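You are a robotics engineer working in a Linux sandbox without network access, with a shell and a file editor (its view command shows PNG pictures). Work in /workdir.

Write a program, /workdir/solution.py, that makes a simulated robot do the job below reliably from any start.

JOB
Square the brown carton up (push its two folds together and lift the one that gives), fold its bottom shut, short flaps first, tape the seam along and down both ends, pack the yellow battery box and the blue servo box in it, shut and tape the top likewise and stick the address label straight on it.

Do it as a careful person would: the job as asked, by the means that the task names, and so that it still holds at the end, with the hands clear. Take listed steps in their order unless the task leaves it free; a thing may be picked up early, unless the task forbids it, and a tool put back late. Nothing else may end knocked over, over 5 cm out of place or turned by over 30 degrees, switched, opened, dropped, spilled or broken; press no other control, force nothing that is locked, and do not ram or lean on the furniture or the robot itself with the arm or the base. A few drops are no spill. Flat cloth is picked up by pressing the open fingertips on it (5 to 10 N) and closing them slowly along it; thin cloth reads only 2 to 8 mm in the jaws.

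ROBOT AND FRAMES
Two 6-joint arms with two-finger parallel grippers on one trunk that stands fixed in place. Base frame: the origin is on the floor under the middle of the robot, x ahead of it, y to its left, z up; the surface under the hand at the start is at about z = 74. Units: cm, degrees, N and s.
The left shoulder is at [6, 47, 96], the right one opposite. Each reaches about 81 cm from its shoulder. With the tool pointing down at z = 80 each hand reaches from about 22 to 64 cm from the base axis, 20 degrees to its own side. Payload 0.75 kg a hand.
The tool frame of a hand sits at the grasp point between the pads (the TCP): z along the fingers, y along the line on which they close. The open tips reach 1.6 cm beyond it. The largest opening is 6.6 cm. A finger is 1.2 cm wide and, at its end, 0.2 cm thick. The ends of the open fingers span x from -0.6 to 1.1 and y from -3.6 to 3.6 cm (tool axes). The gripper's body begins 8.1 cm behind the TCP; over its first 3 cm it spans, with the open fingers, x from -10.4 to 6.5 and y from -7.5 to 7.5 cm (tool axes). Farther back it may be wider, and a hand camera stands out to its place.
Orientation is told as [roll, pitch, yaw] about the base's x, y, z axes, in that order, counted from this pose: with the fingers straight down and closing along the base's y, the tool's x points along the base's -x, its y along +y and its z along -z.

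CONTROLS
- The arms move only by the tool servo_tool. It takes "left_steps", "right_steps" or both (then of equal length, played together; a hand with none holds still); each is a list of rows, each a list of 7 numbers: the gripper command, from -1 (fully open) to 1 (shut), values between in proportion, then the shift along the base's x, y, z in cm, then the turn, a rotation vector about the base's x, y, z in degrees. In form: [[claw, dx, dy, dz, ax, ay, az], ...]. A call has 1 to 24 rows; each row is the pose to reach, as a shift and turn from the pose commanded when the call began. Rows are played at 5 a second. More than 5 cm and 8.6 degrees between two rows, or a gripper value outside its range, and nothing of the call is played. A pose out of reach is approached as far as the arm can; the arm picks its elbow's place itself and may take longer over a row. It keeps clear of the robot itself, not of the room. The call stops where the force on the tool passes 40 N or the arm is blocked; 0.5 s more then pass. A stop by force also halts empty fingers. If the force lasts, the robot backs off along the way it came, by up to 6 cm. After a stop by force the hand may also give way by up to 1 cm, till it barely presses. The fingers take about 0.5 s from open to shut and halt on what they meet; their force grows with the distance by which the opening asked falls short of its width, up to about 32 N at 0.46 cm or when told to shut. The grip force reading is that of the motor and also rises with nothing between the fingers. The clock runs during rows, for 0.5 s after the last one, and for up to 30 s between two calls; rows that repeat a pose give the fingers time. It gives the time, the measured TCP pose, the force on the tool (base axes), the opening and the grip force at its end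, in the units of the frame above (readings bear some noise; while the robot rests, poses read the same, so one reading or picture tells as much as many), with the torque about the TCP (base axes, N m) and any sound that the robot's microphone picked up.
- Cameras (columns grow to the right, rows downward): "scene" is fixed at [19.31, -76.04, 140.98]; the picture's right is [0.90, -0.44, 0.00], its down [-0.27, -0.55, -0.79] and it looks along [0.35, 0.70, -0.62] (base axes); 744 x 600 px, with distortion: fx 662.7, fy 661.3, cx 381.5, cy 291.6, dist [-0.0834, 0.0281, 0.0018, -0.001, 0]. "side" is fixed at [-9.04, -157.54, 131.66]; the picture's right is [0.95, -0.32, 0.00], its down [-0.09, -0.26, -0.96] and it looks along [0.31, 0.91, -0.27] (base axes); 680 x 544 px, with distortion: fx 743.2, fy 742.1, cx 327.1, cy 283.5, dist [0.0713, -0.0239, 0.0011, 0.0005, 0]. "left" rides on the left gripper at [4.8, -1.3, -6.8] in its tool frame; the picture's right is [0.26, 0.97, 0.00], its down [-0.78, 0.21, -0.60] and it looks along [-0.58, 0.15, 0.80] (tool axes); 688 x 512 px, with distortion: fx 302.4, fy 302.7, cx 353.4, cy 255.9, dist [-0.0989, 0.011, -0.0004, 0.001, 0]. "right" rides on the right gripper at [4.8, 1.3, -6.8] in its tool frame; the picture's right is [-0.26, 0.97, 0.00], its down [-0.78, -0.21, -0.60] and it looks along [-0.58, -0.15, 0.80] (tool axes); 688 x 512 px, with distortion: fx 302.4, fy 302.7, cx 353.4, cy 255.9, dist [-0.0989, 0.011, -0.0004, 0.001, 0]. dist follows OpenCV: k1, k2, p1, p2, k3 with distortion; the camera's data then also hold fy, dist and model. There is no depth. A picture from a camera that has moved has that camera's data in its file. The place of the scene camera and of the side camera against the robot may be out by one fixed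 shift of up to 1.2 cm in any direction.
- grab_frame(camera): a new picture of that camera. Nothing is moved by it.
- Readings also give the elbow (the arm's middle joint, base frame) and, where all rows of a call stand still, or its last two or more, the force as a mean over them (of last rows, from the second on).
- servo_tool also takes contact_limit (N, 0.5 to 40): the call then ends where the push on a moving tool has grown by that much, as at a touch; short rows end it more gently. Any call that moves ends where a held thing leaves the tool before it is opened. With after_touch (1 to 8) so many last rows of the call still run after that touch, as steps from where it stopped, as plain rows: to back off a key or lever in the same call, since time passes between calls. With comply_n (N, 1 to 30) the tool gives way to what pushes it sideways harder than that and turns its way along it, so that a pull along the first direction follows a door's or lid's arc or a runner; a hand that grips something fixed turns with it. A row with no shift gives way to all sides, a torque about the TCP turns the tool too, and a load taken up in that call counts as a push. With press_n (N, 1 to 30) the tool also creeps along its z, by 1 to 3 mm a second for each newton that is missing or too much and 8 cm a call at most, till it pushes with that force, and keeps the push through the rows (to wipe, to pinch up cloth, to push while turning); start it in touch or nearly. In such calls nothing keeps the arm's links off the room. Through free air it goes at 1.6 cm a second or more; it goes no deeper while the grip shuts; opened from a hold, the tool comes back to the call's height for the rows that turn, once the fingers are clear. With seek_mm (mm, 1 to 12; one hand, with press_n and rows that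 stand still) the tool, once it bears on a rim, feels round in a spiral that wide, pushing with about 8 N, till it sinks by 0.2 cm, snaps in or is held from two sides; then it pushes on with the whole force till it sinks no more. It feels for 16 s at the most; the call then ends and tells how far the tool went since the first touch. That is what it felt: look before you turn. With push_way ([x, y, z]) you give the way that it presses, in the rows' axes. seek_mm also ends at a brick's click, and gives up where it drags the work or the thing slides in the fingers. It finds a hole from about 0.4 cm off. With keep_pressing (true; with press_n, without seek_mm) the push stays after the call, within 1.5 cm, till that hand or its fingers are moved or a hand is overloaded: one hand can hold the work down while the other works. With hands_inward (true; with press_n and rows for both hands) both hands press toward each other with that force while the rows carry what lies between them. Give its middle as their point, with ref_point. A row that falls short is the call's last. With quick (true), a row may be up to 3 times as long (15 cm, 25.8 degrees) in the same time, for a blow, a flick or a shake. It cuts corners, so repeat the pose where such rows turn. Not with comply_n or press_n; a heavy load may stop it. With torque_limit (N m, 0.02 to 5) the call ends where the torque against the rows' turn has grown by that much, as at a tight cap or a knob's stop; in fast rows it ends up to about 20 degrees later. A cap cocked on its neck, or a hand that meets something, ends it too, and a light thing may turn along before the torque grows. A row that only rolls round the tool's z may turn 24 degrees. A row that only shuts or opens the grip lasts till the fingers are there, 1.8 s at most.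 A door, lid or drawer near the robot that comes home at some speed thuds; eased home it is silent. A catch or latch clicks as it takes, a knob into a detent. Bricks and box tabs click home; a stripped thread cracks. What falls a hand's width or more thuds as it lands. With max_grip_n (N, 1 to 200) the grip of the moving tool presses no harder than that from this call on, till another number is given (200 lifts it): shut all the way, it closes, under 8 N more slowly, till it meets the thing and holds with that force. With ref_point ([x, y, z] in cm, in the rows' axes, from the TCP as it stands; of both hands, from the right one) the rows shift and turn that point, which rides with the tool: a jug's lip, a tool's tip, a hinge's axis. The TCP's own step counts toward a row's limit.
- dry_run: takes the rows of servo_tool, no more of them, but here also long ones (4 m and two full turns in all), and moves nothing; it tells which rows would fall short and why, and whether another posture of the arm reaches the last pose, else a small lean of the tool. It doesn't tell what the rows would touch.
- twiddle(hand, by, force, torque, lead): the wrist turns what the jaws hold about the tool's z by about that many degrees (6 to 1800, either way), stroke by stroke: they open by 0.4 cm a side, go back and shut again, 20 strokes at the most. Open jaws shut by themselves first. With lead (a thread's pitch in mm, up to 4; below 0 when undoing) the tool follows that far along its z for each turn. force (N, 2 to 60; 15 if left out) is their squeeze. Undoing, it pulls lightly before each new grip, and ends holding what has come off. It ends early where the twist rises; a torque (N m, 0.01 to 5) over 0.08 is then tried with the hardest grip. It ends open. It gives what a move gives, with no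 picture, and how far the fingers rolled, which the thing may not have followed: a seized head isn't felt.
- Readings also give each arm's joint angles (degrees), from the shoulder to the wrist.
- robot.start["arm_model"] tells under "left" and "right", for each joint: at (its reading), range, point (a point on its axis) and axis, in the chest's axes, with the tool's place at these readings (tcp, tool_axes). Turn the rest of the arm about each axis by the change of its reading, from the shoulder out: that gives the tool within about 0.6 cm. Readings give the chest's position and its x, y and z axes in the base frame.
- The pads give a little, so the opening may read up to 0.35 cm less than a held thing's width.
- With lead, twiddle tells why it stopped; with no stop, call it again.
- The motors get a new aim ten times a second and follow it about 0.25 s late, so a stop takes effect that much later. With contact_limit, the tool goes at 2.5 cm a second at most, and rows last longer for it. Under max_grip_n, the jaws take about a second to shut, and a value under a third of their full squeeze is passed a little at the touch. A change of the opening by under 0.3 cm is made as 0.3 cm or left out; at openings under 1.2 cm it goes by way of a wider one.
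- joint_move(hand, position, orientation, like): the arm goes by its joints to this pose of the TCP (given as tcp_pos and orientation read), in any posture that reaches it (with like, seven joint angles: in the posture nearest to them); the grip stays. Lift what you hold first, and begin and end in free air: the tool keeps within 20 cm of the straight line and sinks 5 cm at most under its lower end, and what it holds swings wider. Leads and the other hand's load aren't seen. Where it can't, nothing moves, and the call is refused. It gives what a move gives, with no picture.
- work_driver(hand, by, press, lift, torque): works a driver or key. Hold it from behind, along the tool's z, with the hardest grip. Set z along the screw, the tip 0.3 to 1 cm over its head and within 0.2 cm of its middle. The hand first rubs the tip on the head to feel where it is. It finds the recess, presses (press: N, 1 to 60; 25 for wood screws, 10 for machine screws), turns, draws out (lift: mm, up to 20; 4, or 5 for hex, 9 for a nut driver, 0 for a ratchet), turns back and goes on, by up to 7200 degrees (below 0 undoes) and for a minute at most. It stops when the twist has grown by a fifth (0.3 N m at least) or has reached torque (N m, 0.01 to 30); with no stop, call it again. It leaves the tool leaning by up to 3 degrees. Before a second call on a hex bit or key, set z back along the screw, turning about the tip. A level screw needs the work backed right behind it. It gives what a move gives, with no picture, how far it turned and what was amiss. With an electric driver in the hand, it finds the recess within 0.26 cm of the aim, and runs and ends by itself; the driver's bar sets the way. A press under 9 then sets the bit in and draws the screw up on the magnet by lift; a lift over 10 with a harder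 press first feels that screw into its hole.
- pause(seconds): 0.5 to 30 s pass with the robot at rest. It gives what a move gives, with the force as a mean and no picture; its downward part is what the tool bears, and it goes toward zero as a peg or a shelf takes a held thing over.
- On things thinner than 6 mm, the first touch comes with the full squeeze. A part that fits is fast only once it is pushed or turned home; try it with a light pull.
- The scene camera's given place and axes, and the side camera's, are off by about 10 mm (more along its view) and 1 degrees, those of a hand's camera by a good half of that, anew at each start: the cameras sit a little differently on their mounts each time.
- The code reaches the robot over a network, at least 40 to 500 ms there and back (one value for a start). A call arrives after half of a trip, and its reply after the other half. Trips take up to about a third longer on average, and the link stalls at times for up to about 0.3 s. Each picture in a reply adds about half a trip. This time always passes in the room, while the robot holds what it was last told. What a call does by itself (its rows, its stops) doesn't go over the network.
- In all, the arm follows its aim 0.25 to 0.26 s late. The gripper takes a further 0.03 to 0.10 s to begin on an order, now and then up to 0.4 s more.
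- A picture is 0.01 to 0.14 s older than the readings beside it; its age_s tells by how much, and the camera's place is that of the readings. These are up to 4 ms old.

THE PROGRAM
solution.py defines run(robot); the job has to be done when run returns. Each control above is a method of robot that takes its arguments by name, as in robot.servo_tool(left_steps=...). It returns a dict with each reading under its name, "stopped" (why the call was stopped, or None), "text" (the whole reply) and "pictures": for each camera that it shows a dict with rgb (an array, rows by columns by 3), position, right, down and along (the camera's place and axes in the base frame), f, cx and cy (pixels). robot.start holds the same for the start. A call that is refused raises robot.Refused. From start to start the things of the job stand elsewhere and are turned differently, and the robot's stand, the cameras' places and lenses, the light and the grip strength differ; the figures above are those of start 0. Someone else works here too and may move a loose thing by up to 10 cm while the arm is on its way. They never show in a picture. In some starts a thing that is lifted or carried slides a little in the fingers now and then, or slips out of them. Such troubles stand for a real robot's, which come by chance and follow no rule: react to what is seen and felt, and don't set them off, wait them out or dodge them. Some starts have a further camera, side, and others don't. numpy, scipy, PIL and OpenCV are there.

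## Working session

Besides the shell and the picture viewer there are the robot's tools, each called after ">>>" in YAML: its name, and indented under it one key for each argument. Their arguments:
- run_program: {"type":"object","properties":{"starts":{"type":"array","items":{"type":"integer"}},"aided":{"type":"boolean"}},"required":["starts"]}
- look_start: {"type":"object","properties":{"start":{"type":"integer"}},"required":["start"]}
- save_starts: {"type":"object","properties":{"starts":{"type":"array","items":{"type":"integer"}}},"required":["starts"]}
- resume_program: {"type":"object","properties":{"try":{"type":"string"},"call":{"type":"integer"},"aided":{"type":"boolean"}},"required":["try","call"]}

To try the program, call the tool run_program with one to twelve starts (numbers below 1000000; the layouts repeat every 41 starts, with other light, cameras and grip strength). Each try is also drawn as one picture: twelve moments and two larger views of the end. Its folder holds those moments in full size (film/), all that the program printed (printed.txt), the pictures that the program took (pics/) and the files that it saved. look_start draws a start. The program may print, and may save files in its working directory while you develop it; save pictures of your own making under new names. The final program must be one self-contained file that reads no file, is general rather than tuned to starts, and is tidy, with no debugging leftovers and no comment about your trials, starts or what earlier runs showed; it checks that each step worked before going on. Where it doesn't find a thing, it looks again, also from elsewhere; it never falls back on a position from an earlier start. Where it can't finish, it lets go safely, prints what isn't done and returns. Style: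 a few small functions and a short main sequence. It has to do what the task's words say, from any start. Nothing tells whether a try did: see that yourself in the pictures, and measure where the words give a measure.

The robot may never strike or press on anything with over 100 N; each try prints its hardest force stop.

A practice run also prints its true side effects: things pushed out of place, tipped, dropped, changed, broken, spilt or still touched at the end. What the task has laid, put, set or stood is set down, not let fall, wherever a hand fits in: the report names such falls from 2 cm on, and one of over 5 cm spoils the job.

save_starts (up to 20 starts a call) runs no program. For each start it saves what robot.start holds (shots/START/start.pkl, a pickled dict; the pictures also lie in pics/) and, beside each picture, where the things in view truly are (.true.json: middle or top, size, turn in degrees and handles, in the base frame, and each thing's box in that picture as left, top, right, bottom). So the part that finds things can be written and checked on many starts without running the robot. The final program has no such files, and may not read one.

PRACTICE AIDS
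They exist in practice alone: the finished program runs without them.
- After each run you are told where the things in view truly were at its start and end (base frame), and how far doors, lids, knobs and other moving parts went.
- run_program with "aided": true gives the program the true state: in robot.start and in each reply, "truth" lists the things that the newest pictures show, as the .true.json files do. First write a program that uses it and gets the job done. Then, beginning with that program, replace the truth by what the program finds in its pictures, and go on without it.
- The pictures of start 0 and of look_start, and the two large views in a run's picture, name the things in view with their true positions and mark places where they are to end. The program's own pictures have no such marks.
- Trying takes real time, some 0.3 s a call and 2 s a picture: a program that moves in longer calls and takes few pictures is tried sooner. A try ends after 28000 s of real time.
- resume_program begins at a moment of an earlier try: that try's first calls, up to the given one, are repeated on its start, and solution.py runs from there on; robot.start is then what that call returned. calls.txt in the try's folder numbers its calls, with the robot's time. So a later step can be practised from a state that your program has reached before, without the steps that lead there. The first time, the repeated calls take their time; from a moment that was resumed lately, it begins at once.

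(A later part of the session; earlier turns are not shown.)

```bash
cd /workdir; cat src/a_base.py
```

```text
"""Sets up a flat carton, tapes its bottom, packs two boxes, tapes its top and sticks the label on.

Lengths are in cm, angles in degrees. A hand's pose is the point between its fingertips and its tool axes.
"""
import contextlib
import functools
import itertools

import cv2
import numpy as np
from scipy import ndimage
from scipy.optimize import least_squares
from scipy.spatial.transform import Rotation

X, Y, UP = np.eye(3)
DOWN = np.diag([-1.0, 1.0, -1.0])       # tool axes with the fingers straight down
FLIP = np.diag([-1.0, -1.0, 1.0])       # half a roll of the hand
OPEN, SHUT = 6.6, 0.0                   # openings of the fingers
TABLE = 74.0
TIP = 1.6                               # from the TCP to the fingertips
FRICTION = np.array([0.17, 0.38, 0.45, 0.15, 0.3, 0.15])    # by how much each joint trails its command, unloaded
SAG = np.array([0, 1.6, -0.2, 0, 0, 0])                     # and by how much it hangs below it
JOINT_MIN = np.array([-175, -104, 16, -175, -105, -175])
JOINT_MAX = np.array([175, 70, 178, 175, 126, 175])
FINGER = np.array([[-0.6, 0, 0], [1.1, 0, 0], [-0.6, 0.3, 0], [1.1, 0.3, 0],       # from its inner face
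                   [3.2, 0, -7], [-3.2, 0, -7], [3.2, 1.9, -7], [-3.2, 1.9, -7]])
PALM = np.array([[x, y, z] for x, half, z in ((1.5, 7.5, -9.7), (-1.5, 7.5, -9.7), (6.5, 2.5, -8.2), (-10.4, 2.1, -11),
                                              (-7, 2.1, -9.7), (0, 3, -21)) for y in (-half, 0, half)])


class Trouble(Exception):
    """A step did not work."""


# ---------------------------------------------------------------- geometry

def unit(v):
    v = np.asarray(v, float)
    return v / np.linalg.norm(v)


def spin(vector):
    """The rotation matrix of a rotation vector."""
    return cv2.Rodrigues(np.radians(np.asarray(vector, float)))[0]


def turn(axis, angle):
    return spin(unit(axis) * angle)


def rotvec(R):
    return np.degrees(Rotation.from_matrix(R).as_rotvec())


def wrap(angle, period=360):
    return (angle + period / 2) % period - period / 2


def heading(angle):
    return turn(UP, angle) @ X


def bearing(v):
    return np.degrees(np.arctan2(v[1], v[0]))


def point(xy, z):
    return np.array([xy[0], xy[1], z], float)


def tool(z, y):
    """Tool axes with the fingers along z, closing along y."""
    z = unit(z)
    y = unit(np.asarray(y, float) - z * np.dot(y, z))
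    return np.column_stack([np.cross(y, z), y, z])


def slant(way, dip):
    """Tool axes with the fingers pointing that way and dipped below the level, the camera underneath."""
    return tool(cos(dip) * unit(way) - sin(dip) * UP, np.cross(UP, way))


def hand_points(p, R, opening=OPEN):
    """Points on the outside of a hand."""
    finger = np.concatenate([a + np.linspace(0, 1, 6)[:, None] * (b - a)
                             for a, b in zip(FINGER[[1, 0, 3, 2]], FINGER[4:])]) + opening / 2 * Y
    return p + np.concatenate([finger, finger * [1, -1, 1], PALM]) @ R.T


def extent(R, opening, way):
    """How far the fingertips stand out that way from the point between them."""
    tips = FINGER[:4] + opening / 2 * Y
    return (np.concatenate([tips, tips * [1, -1, 1]]) @ R.T @ way).max()


def cos(angle):
    return np.cos(np.radians(angle))


def sin(angle):
    return np.sin(np.radians(angle))


class Frame:
    """A place on the table, with the axes u (its heading) and v (to the left of that)."""

    def __init__(self, pose):
        self.pose = np.array(pose, float)
        self.u, self.v = heading(pose[2]), heading(pose[2] + 90)

    def at(self, u, v, height):
        return point(self.pose, TABLE + height) + u * self.u + v * self.v

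    def local(self, points):
        return (points - self.at(0, 0, 0)) @ np.column_stack([self.u, self.v, UP])


# ---------------------------------------------------------------- the arms

class Arm:
    """One arm: its kinematics, where it truly is (p, R), and where it was last sent (aim, aim_R)."""

    def __init__(self, side):
        self.side = side
        self.mirror = np.array([1, 1, 1, 1, 1, 1] if side == 'right' else [-1, 1, 1, -1, 1, -1])
        self.shoulder = np.array([6, -47 * self.mirror[0], 96.0])
        self.offset = np.zeros(6)       # true joint angles less the readings
        self.mount = np.zeros(6)        # shift and turn of the hand camera on its mount
        self.grip = OPEN
        self.busy = False               # holding the carton down

    def forward(self, q):
        a = q * self.mirror
        upper = spin(a[0] * UP) @ spin(a[1] * Y)
        fore = upper @ spin(a[2] * Y)
        R = fore @ spin(a[3] * UP) @ spin(a[4] * Y) @ spin(a[5] * UP)
        return self.shoulder + upper @ [5.95, 0, 30] + 30 * fore[:, 2] + (20 + TIP) * R[:, 2], R

    def wrist(self, p, R):
        """Where the wrist is at a pose, from the shoulder."""
        return p - (20 + TIP) * R[:, 2] - self.shoulder

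    def joints(self, p, R, near=None):
        """The joint angles for a pose, or None beyond reach."""
        w = self.wrist(p, R)
        waist, r, upper = bearing(w), np.hypot(w[0], w[1]), np.hypot(5.95, 30)
        c = (w @ w - upper ** 2 - 900) / (60 * upper)
        if abs(c) > 1:
            return None
        bend, crank = np.arccos(c), np.arctan2(5.95, 30)
        lift = np.degrees(np.arctan2(r, w[2]) - np.arctan2(30 * np.sin(bend), upper + 30 * np.cos(bend)) - crank)
        elbow = np.degrees(bend + crank)
        M = (spin(waist * UP) @ spin((lift + elbow) * Y)).T @ R
        pitch = np.degrees(np.arccos(np.clip(M[2, 2], -1, 1)))
        q = np.array([waist, lift, elbow, bearing(M[:, 2]), pitch, bearing(M[2] * [-1, 1, 1])])
        both = [wrap(q) * self.mirror, wrap(q + [0, 0, 0, 180, -2 * pitch, 180]) * self.mirror]
        return both[0] if near is None else near + min(wrap(np.array(both) - near), key=lambda d: np.abs(d).sum())

    def slack(self, p, R):
        """How far the nearest joint is from its end at this pose; below 0 it is out of reach."""
        q = self.joints(p, R)
        return -99.0 if q is None else min(np.min(q - JOINT_MIN), np.min(JOINT_MAX - q))

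    def ease(self, poses, q=None):
        """How far the joints keep from their ends, and the wrist from locking straight, on a way through the poses."""
        least = 99
        for p, R, *_ in poses:
            q = self.joints(p, R, q)
            if q is None:
                return -99
            least = min(least, *(q - JOINT_MIN), *(JOINT_MAX - q), abs(q[4]) - 8)
        return least

    def easier(self, p, R):
        """These tool axes or the same rolled half a turn, whichever twists the wrist less."""
        return min(R, R @ FLIP, key=lambda axes: 999 if self.slack(p, axes) < -90 else abs(self.joints(p, axes)[5]))

    def arc(self, end, n):
        """Joint angles that turn evenly to the end ones, with the arm raised where the hand would swing low."""
        t, start = np.linspace(0, 1, n + 1)[:, None], self.q + self.offset
        for rise in range(0, 25, 3):
            angles = start + t * (end - start) - rise * np.sin(np.pi * t) * np.eye(6)[1]
            lowest = np.array([hand_points(*self.forward(q))[:, 2].min() for q in angles])
            if lowest.min() > min(lowest[0], lowest[-1], 100) - 0.7:
                break
        return angles[1:]

    def true_pose(self, q, p, R, offset):
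        """Where a pose that is read at these joint angles truly is."""
        (p0, R0), (p1, R1) = self.forward(q), self.forward(q + offset)
        return p + p1 - p0, R1 @ R0.T @ R

    def read(self, reply):
        r = {k[len(self.side) + 1:]: v for k, v in reply.items() if k.startswith(self.side + '_')}
        R = Rotation.from_euler('xyz', r['orientation'], degrees=True).as_matrix() @ DOWN
        self.q = np.delete(np.array(r['joint angles'], float), 2)
        self.reading = (self.q, np.array(r['tcp_pos']) + TIP * R[:, 2], R)
        self.p, self.R = self.true_pose(*self.reading, self.offset)
        self.force = np.array(r.get('mean force', r['force']), float)
        self.width = r['width']

    def rest(self):
        """After a stop, aim and command are where the hand is."""
        self.aim, self.aim_R = self.p, self.R
        self.told, self.told_R = self.reading[1:]
        self.last, self.lead = self.q + self.offset, np.zeros(6)

    def trim(self):
        """In free air, the next move makes up for what the hand misses its aim by."""
        self.told = self.told + self.p - self.aim
        self.told_R = self.R @ self.aim_R.T @ self.told_R
        self.last = self.q + self.offset

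    def commands(self, path):
        """What to tell the arm for a path: less the joints' offsets and sag, and ahead by what friction holds back."""
        out = []
        for p, R, grip in path:
            q = self.joints(p, R, self.last)
            if q is None:
                raise Trouble(f'the {self.side} hand cannot reach {np.round(p)}')
            band = FRICTION + 0.52 * (sin(q[1] + 11) + sin(q[1] + q[2])) * np.eye(6)[1]
            self.lead = np.clip(self.lead + 8 * band * (q - self.last), -band, band)
            out.append((*self.forward(q - self.offset - SAG + self.lead), grip))
            self.last = q
        return out

    def rows(self, commands):
        """Rows for servo_tool, counted from what the arm was last told."""
        tcp, R0 = self.told - TIP * self.told_R[:, 2], self.told_R
        self.told, self.told_R = commands[-1][:2]
        return [[float(v) for v in (1 - 2 * grip / OPEN, *(p - TIP * R[:, 2] - tcp), *rotvec(R @ R0.T))]
                for p, R, grip in commands]


def interpolate(starts, goals, step, sweep):
    """For each arm, evenly spaced poses from its start through its goals; the arms pass their goals together."""
    paths, now = {arm: [] for arm in goals}, starts
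    for k in range(max(map(len, goals.values()))):
        to = {}
        for arm, stops in goals.items():
            stop = tuple(stops[min(k, len(stops) - 1)]) + (None,) * 3
            to[arm] = [old if new is None else new for old, new in zip(now[arm], stop)]
        turns = {arm: rotvec(to[arm][1] @ now[arm][1].T) for arm in goals}
        need = max(max(np.linalg.norm(to[arm][0] - now[arm][0]) / step, np.linalg.norm(turns[arm]) / sweep)
                   for arm in goals)
        for t in np.linspace(0, 1, max(1, int(np.ceil(need - 1e-6))) + 1)[1:]:
            for arm in goals:
                (p, R, _), (p1, _, grip) = now[arm], to[arm]
                paths[arm].append((p + t * (p1 - p), spin(t * turns[arm]) @ R, grip))
        now = to
    return paths


class Bot:
    """Moves both arms, in true coordinates."""

    def __init__(self, robot):
        self.robot = robot
        self.places, self.parking = {}, {}      # where things were last seen, and where they are out of the way
        self.edge = None                        # where the table begins, along x
        self.corner, self.flaps = 2, np.zeros(4)    # the angles of the carton's corners and of its upper flaps
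        self.rim = None                         # how high the carton's rim is, once it stands
        self.taped = False                      # whether tape holds its upper flaps
        self.heard = ''
        self.L, self.R = self.arms = Arm('left'), Arm('right')
        self.note(robot.start)
        for arm in self.arms:
            arm.rest()

    def note(self, reply):
        self.reply = reply
        self.heard += ''.join(line for line in reply['text'].splitlines() if line.startswith('heard'))
        for arm in self.arms:
            arm.read(reply)

    def pause(self, seconds=0.5):
        self.note(self.robot.pause(seconds=seconds))

    def play(self, paths, free=False, **options):
        """Plays a path for each arm. Gives the reason of a stop, or None."""
        commands = interpolate({arm: (arm.told, arm.told_R, arm.grip) for arm in paths},
                               {arm: arm.commands(path) for arm, path in paths.items()}, 4.5, 8)
        for arm, path in paths.items():
            arm.aim, arm.aim_R, arm.grip = path[-1]
        for i in range(0, max(map(len, commands.values())), 24):
            rows = {arm.side + '_steps': arm.rows(c[i:i + 24]) for arm, c in commands.items()}
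            self.note(self.robot.servo_tool(**rows, **options))
            why = self.reply['stopped']
            if why or 'out of reach' in self.reply['text']:
                self.recover(self.arms if why else paths, paths)
                return why or 'out of reach'
        if free:
            for arm in paths:
                arm.trim()
        return None

    def recover(self, stopped, moving):
        """A stop takes the commands back to where the hands are; a hand that held the carton down presses again."""
        holds = {arm: [(arm.aim, arm.aim_R)] for arm in stopped if arm.busy and arm not in moving}
        for arm in stopped:
            arm.rest()
        if holds:
            self.go(holds, step=0.7)

    def go(self, goals, step=2.5, sweep=5.5, **options):
        """Straight moves through goals = {arm: [(p, R, grip), ...]}; what is None or left out stays."""
        starts = {arm: (arm.aim, arm.aim_R, arm.grip) for arm in goals}
        return self.play(interpolate(starts, goals, step, sweep), **options)

    def move(self, arm, p=None, R=None, grip=None, **options):
        return self.go({arm: [(p, R, grip)]}, **options)

    def check(self, why):
        if why:
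            raise Trouble(f'a move was cut short ({why})')

    def travel(self, goals, like=None):
        """A move through free air to goals = {arm: (p, R, grip)}, in the usual posture or one like those angles."""
        ends = {arm: arm.joints(p, R, like) for arm, (p, R, _) in goals.items()}
        if any(q is None for q in ends.values()):
            raise Trouble('a pose is out of reach')
        for arm, q in ends.items():
            if q[4] * (arm.q + arm.offset)[4] < 0:
                self.bend_wrist(arm, q)
        n = int(max(np.abs(q - arm.q) @ [1.5, 1.5, 1.2, 0.7, 0.7, 0.7] for arm, q in ends.items()) / 6) + 3
        self.check(self.play({arm: [(*arm.forward(q), goals[arm][2]) for q in arm.arc(ends[arm], n)] for arm in goals},
                             free=True))

    def bend_wrist(self, arm, end):
        """Goes toward these joint angles till the wrist is bent their way; the straight wrist is passed by joints."""
        angles = arm.arc(end, 30)
        bend = angles[:, 4] * np.sign(end[4])
        if bend[0] < -10:
            self.check(self.play({arm: [(*arm.forward(q), arm.grip) for q in angles[bend < -10]]}))
        q = angles[bend >= min(10, bend[-1])][0] - arm.offset
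        p, R = arm.forward(q)
        orientation = Rotation.from_matrix(R @ DOWN).as_euler('xyz', degrees=True)
        self.note(self.robot.joint_move(hand=arm.side, position=(p - TIP * R[:, 2]).tolist(),
                                        orientation=orientation.tolist(), like=np.insert(q, 2, 0).tolist()))
        print('   hop', q, arm.q, self.reply['text'][:80].replace('\n', ' '))  #DEV
        arm.rest()
        arm.told, arm.told_R = p, R

    def reach(self, goals, **options):
        """A straight move through free air that ends exactly at its goals."""
        self.check(self.go(goals, free=True, **options))
        for _ in range(2):
            off = [arm for arm in goals if np.linalg.norm(arm.aim - arm.p) > 0.2]
            if off:
                self.check(self.go({arm: [()] for arm in off}, free=True))

    def bear(self, arm, force):
        """The hand goes on down until it pushes with that force, or nearly so where the arm is soft."""
        gone = 0
        while gone == 0 or (gone < 3.5 and arm.force[2] < force - 0.5):
            step = np.clip((force - arm.force[2]) / 20, 0.25, 0.7)
            gone += step
            self.check(self.move(arm, arm.aim - step * UP, step=0.5))
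        if arm.force[2] < force / 2:
            raise Trouble('the hand meets nothing to press on')

    def sink(self, arm, p, most, give):
        """The hand comes down by small steps, that much past p at most, till what it meets holds it back by give."""
        lag, force = np.clip(arm.p[2] - arm.aim[2], 0, 0.25) + give, max(arm.force[2], 0) + 12
        for height in np.arange(0.5, -most, -0.44 * give):
            if self.move(arm, p + height * UP) or arm.p[2] - arm.aim[2] > lag or arm.force[2] > force:
                break
        print('   landed', arm.side, (arm.p - p)[2].round(2), 'aim', round(height, 2), 'lag', round(lag, 2), 'F', round(force - 12), arm.force[2])  #DEV

    def land(self, arm, p, most=1.3):
        """The hand comes down on what is expected at p. Gives how much higher that was."""
        self.reach({arm: [(p + 1.6 * UP,), (p + 0.9 * UP,)]}, step=1)
        self.sink(arm, p, most, 0.5)
        return (arm.p - p) * UP

    def feel(self, arm, p):
        """The hand lands at p and lifts off again. Gives how much higher than p it has landed."""
        higher = self.land(arm, p)
        self.reach({arm: [(p + higher + 0.9 * UP,)]}, step=0.7)
        return higher

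    def grip(self, arm, opening, force=200):
        """Moves only the fingers; what slides between them on the way does not end that. Gives their opening."""
        for _ in range(10):
            why = self.play({arm: [(arm.aim, arm.aim_R, opening)] * 6}, max_grip_n=force)
            if 'held thing' not in (why or ''):
                break
        self.check(why)
        return arm.width
```

```bash
cd /workdir && ls runs | tail -50 | tr '\n' ' '; echo; for d in runs/12[4-9]_* runs/130_* runs/14[0-6]_*; do [ -f $d/log.txt ] && echo "$d $(grep -h 'landed right' $d/log.txt | head -3 | tr '\n' ' ' | cut -c1-150)"; done
```

```text
132_start1021 132_start1022 133_start1015 134_start1015 135_start1015 136_start1022 137_start1015 137_start270 137_start283 137_start292 138_start1015 138_start283 138_start292 139_start1015 140_start267 141_start267 142_start300 142_start301 142_start302 142_start303 142_start304 142_start305 142_start306 142_start307 143_start1023 143_start1024 143_start1025 143_start1026 143_start1027 143_start1028 143_start1029 143_start1030 144_start1031 144_start1032 144_start1033 144_start1034 144_start1035 144_start1036 144_start1037 144_start1038 145_start1031 145_start1034 145_start1036 145_start1037 146_start1013 146_start1034 146_start1036 146_start262 146_start268 146_start300 
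runs/124_start208    landed right 0.05 aim -0.16 F 3.2 10.5    landed right 0.31 aim -0.16 F 1.4 10.5    landed right -0.01 aim -0.38 F 4.3 17.6 
runs/124_start209    landed right -0.12 aim -0.16 F 3.3 10.0    landed right 0.16 aim -0.16 F -6.3 2.2    landed right 0.02 aim -0.38 F 2.3 16.9 
runs/124_start212    landed right 0.16 aim -0.16 F 2.7 19.4    landed right 0.15 aim -0.16 F -0.6 10.2    landed right 0.17 aim -0.16 F 3.0 20.1 
runs/124_start216    landed right 0.04 aim -0.16 F -5.4 3.1    landed right -0.07 aim -0.16 F 1.2 0.3    landed right -0.11 aim -0.6 F 3.1 20.5 
runs/124_start220    landed right -0.14 aim -0.16 F 3.4 4.1    landed right -0.08 aim -0.16 F 1.3 0.5    landed right 0.04 aim -0.38 F 3.2 24.1 
runs/124_start222    landed right 0.22 aim -0.16 F -2.7 19.3    landed right 0.29 aim -0.16 F -7.4 7.1    landed right 0.16 aim -0.16 F 0.6 14.9 
runs/124_start223    landed right 0.12 aim -0.16 F -0.2 5.5    landed right 0.07 aim -0.16 F 2.9 8.3    landed right -0.0 aim -0.38 F 4.8 18.1 
runs/124_start224    landed right 0.14 aim -0.16 F 2.4 14.0    landed right 0.06 aim -0.16 F -6.0 1.5    landed right 0.11 aim -0.16 F 4.9 20.9 
runs/124_start225    landed right -0.25 aim -0.16 F 2.5 3.4    landed right 0.01 aim -0.16 F 3.2 2.7 
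runs/124_start231    landed right -0.12 aim -0.16 F -5.0 7.1 
runs/124_start232    landed right -0.14 aim -0.16 F 3.1 3.7    landed right 0.08 aim -0.16 F 2.2 1.1    landed right 0.09 aim -0.38 F -5.1 13.2 
runs/124_start233    landed right -0.26 aim -0.16 F 2.5 2.4    landed right 0.33 aim -0.16 F 1.0 16.2    landed right -0.05 aim -0.38 F 3.8 18.4 
runs/125_start225    landed right -0.01 aim -0.16 lag 0.5 F 3 6.7    landed right 0.03 aim -0.16 lag 0.5 F 2 3.1    landed right -0.02 aim -0.38 lag 0.62 F 6 19.6 
runs/125_start231    landed right -0.1 aim -0.16 lag 0.59 F 2 9.5    landed right -0.09 aim -0.16 lag 0.59 F 0 6.4    landed right -0.05 aim -0.38 lag 0.5 F 4 26.3 
runs/125_start234    landed right -0.15 aim -0.16 lag 0.5 F 0 2.9    landed right 0.1 aim -0.16 lag 0.5 F 1 7.6    landed right -0.05 aim -0.38 lag 0.5 F 3 21.4 
runs/125_start236    landed right 0.06 aim -0.16 lag 0.5 F 1 3.1    landed right -0.17 aim -0.16 lag 0.52 F 3 5.5    landed right 0.09 aim -0.16 lag 0.61 F 5 19.6 
runs/125_start237    landed right 0.06 aim -0.16 lag 0.69 F 0 5.1    landed right 0.28 aim -0.16 lag 0.62 F 2 13.7    landed right -0.01 aim -0.6 lag 0.5 F 6 24.1 
runs/125_start238    landed right 0.14 aim -0.16 lag 0.5 F 3 17.5    landed right -0.19 aim -0.16 lag 0.57 F 2 2.8    landed right -0.1 aim -0.38 lag 0.63 F 6 24.4 
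runs/125_start240    landed right 0.01 aim -0.16 lag 0.55 F 1 8.3    landed right 0.39 aim 0.06 lag 0.5 F 2 14.7    landed right 0.06 aim -0.38 lag 0.63 F 5 24.2 
runs/125_start241    landed right -0.2 aim -0.16 lag 0.55 F 3 5.2    landed right 0.79 aim 0.28 lag 0.5 F 0 2.4    landed right 0.08 aim -0.16 lag 0.5 F 2 15.4 
runs/125_start242    landed right -0.24 aim -0.16 lag 0.53 F 3 2.5    landed right -0.21 aim -0.16 lag 0.52 F 1 0.0    landed right 0.07 aim -0.38 lag 0.6 F 6 19.1 
runs/126_start246 
runs/126_start247 
runs/127_start246 
runs/127_start247 
runs/127_start248 
runs/128_start231    landed right -0.23 aim -0.16 lag 0.5 F 2 4.0    landed right -0.01 aim -0.16 lag 0.5 F 0 0.8    landed right -0.06 aim -0.38 lag 0.6 F 0 17.5 
runs/128_start236    landed right 0.05 aim -0.16 lag 0.5 F 1 5.3    landed right 0.57 aim 0.28 lag 0.5 F 4 18.3    landed right 0.08 aim -0.38 lag 0.5 F 5 24.5 
runs/128_start244    landed right -0.13 aim -0.16 lag 0.5 F 3 2.7    landed right -0.13 aim -0.16 lag 0.54 F 2 2.3    landed right 0.12 aim -0.16 lag 0.58 F 5 17.1 
runs/128_start245    landed right -0.17 aim -0.16 lag 0.61 F 2 3.3    landed right -0.11 aim -0.16 lag 0.5 F 2 1.6    landed right 0.02 aim -0.38 lag 0.54 F 4 17.9 
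runs/128_start249    landed right -0.12 aim -0.16 lag 0.5 F 2 2.6    landed right 0.24 aim -0.16 lag 0.5 F 3 9.9    landed right -0.04 aim -0.38 lag 0.5 F 3 23.1 
runs/128_start250    landed right 0.19 aim -0.16 lag 0.5 F 0 14.3    landed right 0.26 aim -0.16 lag 0.5 F 0 11.2    landed right 0.01 aim -0.6 lag 0.5 F 0 11.5 
runs/128_start251    landed right -0.14 aim -0.16 lag 0.5 F 2 6.5    landed right -0.24 aim -0.16 lag 0.58 F 0 2.7    landed right -0.04 aim -0.38 lag 0.58 F 5 27.0 
runs/128_start252    landed right -0.16 aim -0.16 lag 0.55 F 2 2.6    landed right -0.11 aim -0.16 lag 0.5 F 1 0.8    landed right 0.02 aim -0.38 lag 0.61 F 6 23.9 
runs/129_start253    landed right 0.22 aim -0.16 lag 0.58 F 3 16.9    landed right 0.23 aim -0.16 lag 0.64 F 0 10.9    landed right 0.12 aim -0.38 lag 0.65 F 5 21.5 
runs/129_start254    landed right 0.05 aim -0.16 lag 0.56 F 2 1.6    landed right -0.23 aim -0.16 lag 0.5 F 0 3.6    landed right 0.12 aim -0.16 lag 0.51 F 4 23.3 
runs/129_start255    landed right 0.28 aim 0.06 lag 0.5 F 3 17.4    landed right 0.34 aim -0.16 lag 0.52 F 0 10.2    landed right 0.02 aim -0.16 lag 0.62 F 5 20.9 
runs/129_start256    landed right 0.09 aim -0.16 lag 0.5 F 3 14.3    landed right 0.09 aim -0.16 lag 0.5 F 1 4.9    landed right 0.03 aim -0.38 lag 0.5 F 3 22.4 
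runs/129_start257    landed right -0.23 aim -0.16 lag 0.5 F 1 2.5    landed right -0.3 aim -0.16 lag 0.51 F 1 1.1    landed right -0.07 aim -0.38 lag 0.5 F 2 19.0 
runs/129_start258    landed right -0.01 aim -0.16 lag 0.5 F 0 3.9    landed right -0.12 aim -0.16 lag 0.5 F 2 1.7    landed right -0.04 aim -0.6 lag 0.62 F 6 24.5 
runs/129_start259    landed right -0.17 aim -0.16 lag 0.5 F 2 6.0    landed right 0.14 aim -0.16 lag 0.5 F 1 3.6    landed right -0.01 aim -0.16 lag 0.5 F 0 12.9 
runs/129_start260    landed right 0.7 aim 0.28 lag 0.54 F 7 20.7    landed right 0.2 aim -0.16 lag 0.5 F 0 7.4    landed right -0.05 aim -0.38 lag 0.5 F 2 19.0 
runs/130_start261    landed right -0.09 aim -0.16 lag 0.5 F 2 3.2    landed right -0.12 aim -0.16 lag 0.5 F 1 1.4    landed right 0.04 aim -0.38 lag 0.5 F 0 16.1 
runs/130_start262    landed right 0.92 aim 0.28 lag 0.56 F 3 14.6    landed right 0.09 aim -0.16 lag 0.5 F 0 8.4    landed right -0.04 aim -0.38 lag 0.5 F 4 27.1 
runs/130_start263    landed right 0.3 aim 0.06 lag 0.55 F 2 15.3    landed right 0.39 aim -0.16 lag 0.5 F 0 11.2    landed right 0.18 aim -0.38 lag 0.5 F 5 21.1 
runs/130_start264    landed right 0.09 aim -0.16 lag 0.53 F 0 8.0    landed right 0.13 aim -0.16 lag 0.5 F 2 10.7    landed right 0.03 aim -0.38 lag 0.5 F 5 20.0 
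runs/130_start265    landed right 0.07 aim -0.16 lag 0.5 F 3 12.7    landed right 0.09 aim -0.16 lag 0.5 F 0 0.8    landed right 0.08 aim -0.16 lag 0.52 F 5 27.2 
runs/130_start266    landed right -0.19 aim -0.16 lag 0.52 F 2 2.2    landed right -0.07 aim -0.16 lag 0.58 F 3 2.6    landed right 0.02 aim -0.38 lag 0.6 F 7 20.3 
runs/130_start267    landed right -0.04 aim -0.16 lag 0.61 F 0 3.4    landed right -0.16 aim -0.16 lag 0.52 F 0 1.7    landed right 0.05 aim -0.38 lag 0.5 F 0 16.4 
runs/130_start268    landed right 0.23 aim -0.16 lag 0.5 F 0 18.5    landed right 0.09 aim -0.16 lag 0.5 F 0 3.4    landed right 0.06 aim -0.16 lag 0.57 F 5 18.0 
runs/140_start267 
runs/141_start267 
runs/142_start300    landed right -0.1 aim -0.16 lag 0.57 F 3 8.1    landed right -0.26 aim -0.16 lag 0.5 F 1 0.4    landed right 0.04 aim -0.38 lag 0.66 F 6 18.7 
runs/142_start301    landed right 0.14 aim -0.16 lag 0.5 F 4 18.4    landed right 0.21 aim -0.16 lag 0.5 F 1 10.1    landed right 0.01 aim -0.6 lag 0.52 F 6 23.6 
runs/142_start302    landed right -0.23 aim -0.16 lag 0.5 F 2 2.3    landed right 0.09 aim -0.16 lag 0.5 F 0 0.3    landed right 0.03 aim -0.16 lag 0.51 F 4 22.7 
runs/142_start303    landed right -0.07 aim -0.16 lag 0.5 F 1 0.7    landed right -0.05 aim -0.16 lag 0.5 F 4 4.6    landed right 0.06 aim -0.16 lag 0.5 F 5 18.7 
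runs/142_start304    landed right 0.21 aim -0.16 lag 0.5 F 3 20.9    landed right 0.32 aim -0.16 lag 0.5 F 2 7.9    landed right 0.22 aim -0.16 lag 0.5 F 4 26.7 
runs/142_start305    landed right 0.15 aim -0.16 lag 0.5 F 2 6.6    landed right 0.09 aim -0.16 lag 0.51 F 0 10.7    landed right 0.04 aim -0.38 lag 0.5 F 5 19.2 
runs/142_start306    landed right 0.25 aim -0.16 lag 0.52 F 3 20.0    landed right 0.11 aim -0.16 lag 0.5 F 1 2.3    landed right 0.17 aim -0.38 lag 0.53 F 5 22.9 
runs/142_start307    landed right -0.08 aim -0.16 lag 0.5 F 3 7.5    landed right -0.06 aim -0.16 lag 0.6 F 3 2.0    landed right -0.01 aim -0.38 lag 0.62 F 6 24.6 
runs/145_start1031    landed right -0.11 aim -0.16 lag 0.5 F 2 2.7    landed right 0.13 aim -0.16 lag 0.5 F 0 -0.2    landed right 0.15 aim -0.16 lag 0.5 F 2 19.6 
runs/145_start1034    landed right 0.23 aim -0.16 lag 0.5 F 2 14.4    landed right 0.32 aim -0.16 lag 0.5 F 0 7.6    landed right 0.02 aim -0.38 lag 0.51 F 4 21.5 
runs/145_start1036    landed right -0.21 aim -0.16 lag 0.61 F 2 2.6    landed right -0.21 aim -0.16 lag 0.5 F 1 1.5    landed right -0.08 aim -0.38 lag 0.5 F 3 16.2 
runs/145_start1037    landed right 0.17 aim -0.16 lag 0.5 F 3 16.3    landed right -0.04 aim -0.16 lag 0.5 F 0 0.3    landed right 0.04 aim -0.16 lag 0.53 F 2 18.7 
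runs/146_start1013    landed right -0.15 aim -0.16 lag 0.5 F 2 6.6    landed right -0.14 aim -0.16 lag 0.5 F 0 1.0    landed right 0.78 aim 0.28 lag 0.5 F 0 4.9 
runs/146_start1034    landed right 0.25 aim -0.16 lag 0.5 F 2 15.6    landed right 0.24 aim -0.16 lag 0.5 F 1 7.2    landed right 0.04 aim -0.38 lag 0.55 F 6 18.4 
runs/146_start1036    landed right 0.0 aim -0.16 lag 0.5 F 3 8.8    landed right -0.1 aim -0.16 lag 0.5 F 0 1.6    landed right -0.07 aim -0.38 lag 0.5 F 5 17.6 
runs/146_start262    landed right -0.22 aim -0.16 lag 0.5 F 0 2.7    landed right 0.18 aim -0.16 lag 0.6 F 2 15.9    landed right 0.0 aim -0.38 lag 0.5 F 3 22.4 
runs/146_start268    landed right 0.35 aim -0.16 lag 0.5 F 2 17.5    landed right 0.03 aim -0.16 lag 0.5 F 3 10.7    landed right 0.07 aim -0.16 lag 0.56 F 0 16.3 
runs/146_start300    landed right -0.1 aim -0.16 lag 0.5 F 3 3.4    landed right -0.03 aim -0.16 lag 0.5 F 0 3.2    landed right -0.01 aim -0.38 lag 0.64 F 6 20.0 
```

```bash
cd /workdir && grep -n "" runs/146_start1013/log.txt | sed -n 1,110p | cut -c1-230; ls runs/146_start1013 | head -80 | tr '\n' ' '
```

```text
1:== 0 finding the things (t=0)
2:CAL 4966 1421 [ 684  684  804 1159 1132  829 1222  348  510  677  640  588  260  395] 0.045 [-0.02  1.12] 
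3: [[-0.67 -0.22  0.38  0.8   0.53 -2.4   0.24  0.23  0.45  0.43  0.01  0.13]
4: [-0.63 -0.26  0.41  3.29 -1.43  0.57 -0.93  0.02  0.72 -0.74 -0.19  0.06]]
5:   carton [  47.16  -11.38 -116.13] [  47.28  -11.42 -116.12] 0.867648589947909
6:   fits [ 47.44 -44.69  10.17] 0.95 [0.95 0.95]
7:   fits [ 63.28   8.25 -87.2 ] 1.16 [1.16 1.16 1.16 1.16 1.16 1.16 1.16 1.16 1.16 1.16 1.16 1.16]
8:   fits [ 63.28   8.25 -87.25] 1.16 [1.16 1.16 1.16 1.16 1.16 1.16 1.16 1.16 1.16 1.16]
9:   fits [ 44.14   7.49 132.95] 1.25 [1.25 0.23 1.25 0.23]
10:   fits [33.01  5.27  8.15] 1.42 [1.42 1.42]
11:edge 25.599999999999966
12:gauge [-0.03  0.01  0.62] ['carton', 'gun', 'label', 'yellow', 'blue'] [-0.08  0.14  0.01 -0.19  0.    0.04  0.05 -0.    0.01 -0.  ]
13:CKPT s0 call 64 time 161.5
14:== 1 moving the tape gun aside (t=162)
15:   fits [ 47.45 -44.89   8.9 ] 1.03 [1.03 1.03]
16:   seen gun [ 47.45 -44.89   8.9 ] err [-0.01 -0.01] -0.7 z 76.9
17:   fits [ 47.43 -44.87   9.23] 1.05 [1.05 1.05]
18:   came down [-0.06 -0.14 -0.27] [1.  0.  3.7]
19:   fits [ 45.17 -57.87   0.57] 1.03 [1.03 1.03]
20:   seen gun [ 45.17 -57.87   0.57] err [ 0.08 -0.16] -0.0 z 76.9
21:CKPT s1 call 83 time 228.4
22:== 2 moving the boxes aside (t=228)
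23:   fits [33.06  5.32  8.28] 1.54 [1.54 1.54]
24:   seen blue [33.06  5.32  8.28] err [0.04 0.05] -0.3 z 75.4
25:   grasp [(np.float64(0.3), 'right', (0, 0.0), 0), (np.float64(0.6), 'right', (0, 0.0), 0)]
26:   fits [33.11  5.41  8.3 ] 1.46 [1.46 1.46]
27:   came down [-0.17 -0.05 -0.36] [1.1 2.7 3. ]
28:   landed right -0.15 aim -0.16 lag 0.5 F 2 6.6
29:   fits [ 44.15   7.47 132.82] 1.84 [1.84 1.84]
30:   seen yellow [ 44.15   7.47 132.82] err [-0.05 -0.02] 0.2 z 75.7
31:   grasp [(np.float64(5.0), 'left', (0, 0.0), 0), (np.float64(6.0), 'left', (0, 2.05), 0)]
32:   fits [ 44.17   7.46 312.97] 1.73 [1.73 1.73]
33:   came down [-0.11 -0.08 -0.19] [ 0.8 -1.2  2.8]
34:   landed left -0.24 aim -0.16 lag 0.62 F 0 2.4
35:   fits [31.94 -0.02 60.31] 1.76 [1.76 0.14 1.76 0.14]
36:   seen yellow [31.94 -0.02 60.31] err [-0.03  0.03] -0.3 z 75.7
37:   grasp [(np.float64(0.0), 'right', (0, 0.0), 0), (np.float64(1.0), 'right', (0, 2.05), 0)]
38:   fits [31.96  0.13 60.43] 1.59 [1.59 1.59]
39:   came down [ 0.05 -0.05 -0.24] [-1.5 -2.5  3.2]
40:   landed right -0.14 aim -0.16 lag 0.5 F 0 1.0
41:CKPT s2 call 155 time 370.7
42:== 3 squaring the carton up (t=371)
43:   fits [  46.99  -11.3  -116.49    2.22   -0.47] 0.77 [  46.99  -11.3  -116.48    2.14   -0.48] 0.77
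44:[162] seen R(7.1 -9.6 18.4) lag(0.0 0.1 0.0) F(7 -1 -1) lw=2 C(47.2 -11.3 74.2) -116 t0
45:[167] pressed R(11.9 0.0 1.2) lag(0.1 -0.0 -1.0) F(8 -4 18) lw=2 C(47.3 -11.3 74.3) -116 t1
46:[170] dragged R(7.1 1.7 1.3) lag(0.3 -0.8 -1.1) F(10 -1 12) lw=2 C(39.6 -8.0 74.2) -60 t0
47:CKPT s2 call 171 time 407.6
48:   fits [ 39.23  -7.95 -60.41   1.41  -2.44] 0.78 [ 39.23  -7.93 -60.34   1.43  -2.09] 0.78
49:[179] seen R(7.3 -9.4 18.8) lag(-0.0 -0.1 -0.3) F(-1 8 -0) lw=2 C(39.6 -7.9 74.2) -60 t0
50:   hop [ 43.92   8.91 141.8   14.51 -10.9   64.38] [ 43.7   8.8 141.5  13.2 -10.1  64.9] time_s: 429.6 left_tcp_pos: [27.87, 41.83, 106.3] left_orientation: [0.8, -2.3, 
51:   confirm [ 0.65 -0.74 -0.14] 0.81
52:   landed right 0.78 aim 0.28 lag 0.5 F 0 4.9
53:[203] at edge L(3.3 -1.6 1.1) lag(-1.3 -0.4 -2.3) F(-5 -1 14) R(13.5 -9.1 3.1) lag(-0.1 -0.2 -0.3) F(2 -5 4) lw=2 C(40.1 -8.8 74.2) -60 t0
54:[204] flap 55 L(3.3 -1.6 1.1) lag(-1.3 -0.4 -2.3) F(-5 -0 13) R(13.6 -5.9 9.2) lag(-0.2 0.1 -0.0) F(1 -1 -7) lw=2 C(40.1 -8.8 74.2) -60 t0
55:[205] flap off L(3.3 -1.6 1.1) lag(-1.3 -0.4 -2.3) F(-4 0 14) R(13.9 -12.0 4.8) lag(0.0 -0.2 -0.0) F(1 5 -8) lw=2 C(40.1 -8.8 74.2) -60 t0
56:[209] in L(3.3 -1.6 1.1) lag(-1.3 -0.4 -2.3) F(-3 -1 13) R(19.5 -8.8 1.5) lag(-0.0 -0.3 -0.2) F(0 -4 4) lw=2 C(40.1 -8.8 74.2) -60 t0
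57:   landed right 0.57 aim 0.06 lag 0.42 F 4 7.3
58:[215] pinned L(2.2 -1.7 3.8) lag(-0.2 -0.3 0.0) F(9 2 -6) R(19.3 -8.6 1.0) lag(0.2 -0.5 -0.5) F(0 -3 7) lw=2 C(39.8 -8.3 74.5) -60 t2
59:   landed left -0.11 aim -0.82 lag 0.65 F 4 12.7
60:[228] ready L(-8.1 -4.0 2.6) lag(-0.0 -0.0 0.0) F(1 -0 2) R(19.3 -8.4 1.0) lag(0.1 -0.7 -0.5) F(-1 -2 6) lw=2 C(39.8 -8.3 74.5) -60 t2
61:[229] under L(-6.1 -4.1 2.7) lag(0.5 0.0 0.6) F(-14 0 2) R(19.5 -8.4 1.0) lag(-0.1 -0.8 -0.5) F(3 -2 8) lw=2 C(40.1 -9.0 74.8) -60 t3
62:[230] lifted L(-4.1 -3.2 8.8) lag(1.9 -0.9 4.4) F(-28 7 -5) R(20.8 -7.8 2.1) lag(-1.4 -1.3 -1.6) F(11 -14 26) lw=2 C(41.7 -9.9 79.3) -61 t13
63:[231] lowered L(-9.7 -4.0 3.4) lag(0.0 -0.0 0.1) F(8 0 -6) R(19.6 -8.3 1.0) lag(-0.1 -0.8 -0.6) F(1 -0 4) lw=3 C(40.1 -9.0 74.6) -60 t3
64:[232] out L(-9.8 -4.0 3.5) lag(0.1 -0.1 0.1) F(8 1 -5) R(19.4 -13.4 2.7) lag(-0.0 -0.1 0.1) F(1 3 -9) lw=2 C(35.5 -11.5 75.0) -60 t4
65:   hop [ 25.58   4.65 133.72  -5.03  13.64  86.87] [ 25.4   6.6 134.5  -4.9  13.3  86.9] time_s: 512.4 left_tcp_pos: [30.56, -0.71, 96.13] left_orientation: [-42.7, 0.6,
66:CKPT s2 call 236 time 516.0
67:   fits [ 44.83 -13.39 -99.38  17.69 -20.55] 0.25 [ 46.97   3.5  -91.67 -10.44   9.7 ] 0.21
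68:[246] seen R(8.1 -10.5 19.3) lag(0.0 0.1 -0.0) F(1 8 -2) bbf=-1 ftf=1 lw=3 C(19.1 -8.0 88.1) -27 t29
69:   fits [ 44.52 -13.89 -93.53  10.99 -45.74] 0.27 [ 55.04 -19.6  -85.73  -3.59  -0.92] 0.36 [ 54.77 -18.84 -85.52  -2.88 -58.48] 0.39 [  56.2   -17.94 -120.46   22.7   -72.68] 0.33 [ 48.05 -10.38 -86.55  39.99 -45.74] 0.30 [ 34
70:[246] seen R(8.1 -10.5 19.3) lag(0.0 0.1 -0.0) F(1 8 -2) bbf=-1 ftf=1 lw=3 C(19.1 -8.0 88.1) -27 t29
71:   carton [ 47.25 -15.   -84.2 ] [ 47.23 -16.68 -87.14] 0.3240222507837113
72:   carton [ 48.98 -16.42 -85.82] [ 47.95 -17.   -90.28] 0.346197475694521
73:   carton [ 41.79   7.04 -88.94] [ 41.67   7.2  -88.81] 0.4382506818306467
74:   carton [ 54.18 -18.67 -94.81] [ 52.11 -17.75 -94.  ] 0.4342164670150967
75:   carton [ 43.15  21.12 -88.2 ] [ 43.94  21.23 -86.19] 0.4491616557035502
76:   carton [ 51.23 -14.27 -93.21] [ 52.25 -15.68 -93.33] 0.46641771729612075
77:   carton [ 36.82   7.72 -90.4 ] [ 36.76   7.66 -90.14] 0.5851134126955493
78:   carton [ 61.75 -29.02 -85.81] [ 62.03 -30.94 -87.4 ] 0.48701473463072253
79:   carton [ 62.21 -50.26 -91.58] [ 61.39 -49.5  -87.83] 0.2940591493147574
80:not to be seen: carton
81:FAILED at ['1320 square_up', '1166 see_lying', '884 locate']
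82:[295]  bbf=1 lw=13 rtf=1 C(25.0 -59.6 82.0) -42 t24
83:   fits [  46.1   -11.62  -86.19   -3.16 -495.95] 0.35 [ 40.5   -7.84 -90.84  -3.88  -3.42] 0.41
84:[307] seen R(6.8 -9.8 19.9) lag(-0.1 0.1 -0.2) F(-2 8 0) bbf=1 lw=13 rtf=1 C(25.0 -59.7 82.0) -42 t24
85:   fits [ 55.54   6.39 -89.44  -1.75 -52.02] 0.52 [ 55.58   6.15 -89.73  -6.98 -17.42] 0.47 [ 52.4    6.27 -91.29  -0.5  -57.9 ] 0.50 [ 52.12   5.94 -92.14   5.58 -71.15] 0.45 [ 45.84   6.05 -88.67  -5.73 -92.84] 0.45 [ 55.64  
86:[307] seen R(6.8 -9.8 19.9) lag(-0.1 0.1 -0.2) F(-2 8 0) bbf=1 lw=13 rtf=1 C(25.0 -59.7 82.0) -42 t24
87:   carton [ 37.8   -1.71 -89.99] [ 39.39  -1.33 -90.96] 0.36616860686459457
88:   carton [ 41.85  -4.75 -92.87] [ 40.44  -3.3  -95.48] 0.35503318703247766
89:   carton [ 41.8    7.05 -88.96] [ 41.68   7.26 -88.97] 0.44186302239199665
90:   carton [ 54.22 -18.38 -95.16] [ 52.12 -17.85 -94.1 ] 0.4382991754836946
91:   carton [ 43.12  21.16 -87.92] [ 43.15  21.22 -87.89] 0.5857635083829715
92:   carton [ 51.33 -13.7  -93.36] [ 52.01 -15.59 -91.35] 0.4371302766325561
93:   carton [ 36.8    7.71 -90.3 ] [ 36.75   7.64 -90.17] 0.5935490419672922
94:   carton [ 61.75 -28.46 -85.86] [ 61.84 -28.4  -87.04] 0.47617738723884584
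95:   carton [ 46.4  -39.71 -68.28] [ 47.44 -37.51 -73.36] 0.3609396101312766
96:not to be seen: carton
97:FAILED at ['1320 square_up', '1166 see_lying', '884 locate']
98:[356]  lw=13 rtf=1 C(25.3 -59.9 81.8) -42 t24
99:   fits [ 46.05 -12.13 -84.94  -5.88  78.43] 0.39 [ 45.71  -8.55 -88.77   9.19 -15.88] 0.31
100:[367] seen R(6.9 -10.1 19.8) lag(-0.1 0.4 -0.1) F(-2 9 0) lw=13 rtf=1 C(25.3 -59.9 81.8) -42 t24
101:   fits [ 55.45   6.42 -89.01  -7.22 -78.96] 0.50 [ 45.63   6.21 -90.68  -3.     0.97] 0.41 [ 55.54   6.5  -89.5   -7.34 -55.29] 0.47 [ 55.46   6.32 -89.35  -1.57 -47.98] 0.48 [ 45.53   6.53 -90.28  -3.09  42.21] 0.36 [ 55.66 
102:[367] seen R(6.9 -10.1 19.8) lag(-0.1 0.4 -0.1) F(-2 9 0) lw=13 rtf=1 C(25.3 -59.9 81.8) -42 t24
103:   carton [ 37.81  -1.53 -90.03] [ 39.41  -0.43 -90.9 ] 0.3941320713064239
104:   carton [ 41.89  -4.97 -93.1 ] [ 40.13  -3.31 -94.49] 0.40081385486814536
105:   carton [ 41.81   6.98 -89.  ] [ 41.65   7.18 -88.89] 0.4494206900456429
106:   carton [ 54.17 -18.74 -95.  ] [ 52.49 -17.37 -92.61] 0.42054704597814824
107:   carton [ 43.19  21.18 -88.55] [ 43.92  21.23 -86.02] 0.45835091772391257
108:   carton [ 51.33 -13.63 -93.41] [ 52.03 -14.85 -91.43] 0.38745241212896897
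109:   carton [ 36.81   7.74 -90.35] [ 36.71   7.63 -90.1 ] 0.5846511843792189
110:   carton [ 61.67 -27.19 -85.87] [ 61.86 -28.41 -87.06] 0.4527647541958925
00_survey.pk 01_ck_s0_T161.5.pk 02_look.pk 03_look.pk 04_ck_s1_T228.4.pk 05_look.pk 06_look.pk 07_look.pk 08_ck_s2_T370.7.pk 09_look.pk 10_ck_s2_T407.6.pk 11_look.pk 12_ck_s2_T516.0.pk 13_look.pk 14_look.pk 15_look.pk 16_look.pk 17_look.pk 18_look.pk 19_look.pk 20_look.pk 21_look.pk 22_look.pk 23_look.pk 24_look.pk 25_look.pk 26_look.pk 27_look.pk 28_look.pk 295_fail_scene.png 296_fail_side.png 297_fail_left.png 298_fail_right.png 29_look.pk 30_look.pk 31_look.pk 32_look.pk 33_look.pk 34_look.pk 356_fail_scene.png 357_fail_side.png 358_fail_left.png 359_fail_right.png 35_look.pk 36_look.pk 37_look.pk 38_look.pk 39_look.pk 40_look.pk 416_fail_scene.png 417_fail_side.png 418_fail_left.png 419_fail_right.png 41_look.pk 42_look.pk 43_look.pk 44_look.pk 45_look.pk 46_look.pk 477_fail_scene.png 478_fail_side.png 479_fail_left.png 47_look.pk 480_fail_right.png 48_look.pk 49_look.pk 50_look.pk 51_look.pk 52_look.pk calls.txt film film.png log.txt pics printed.txt solution.py 
```

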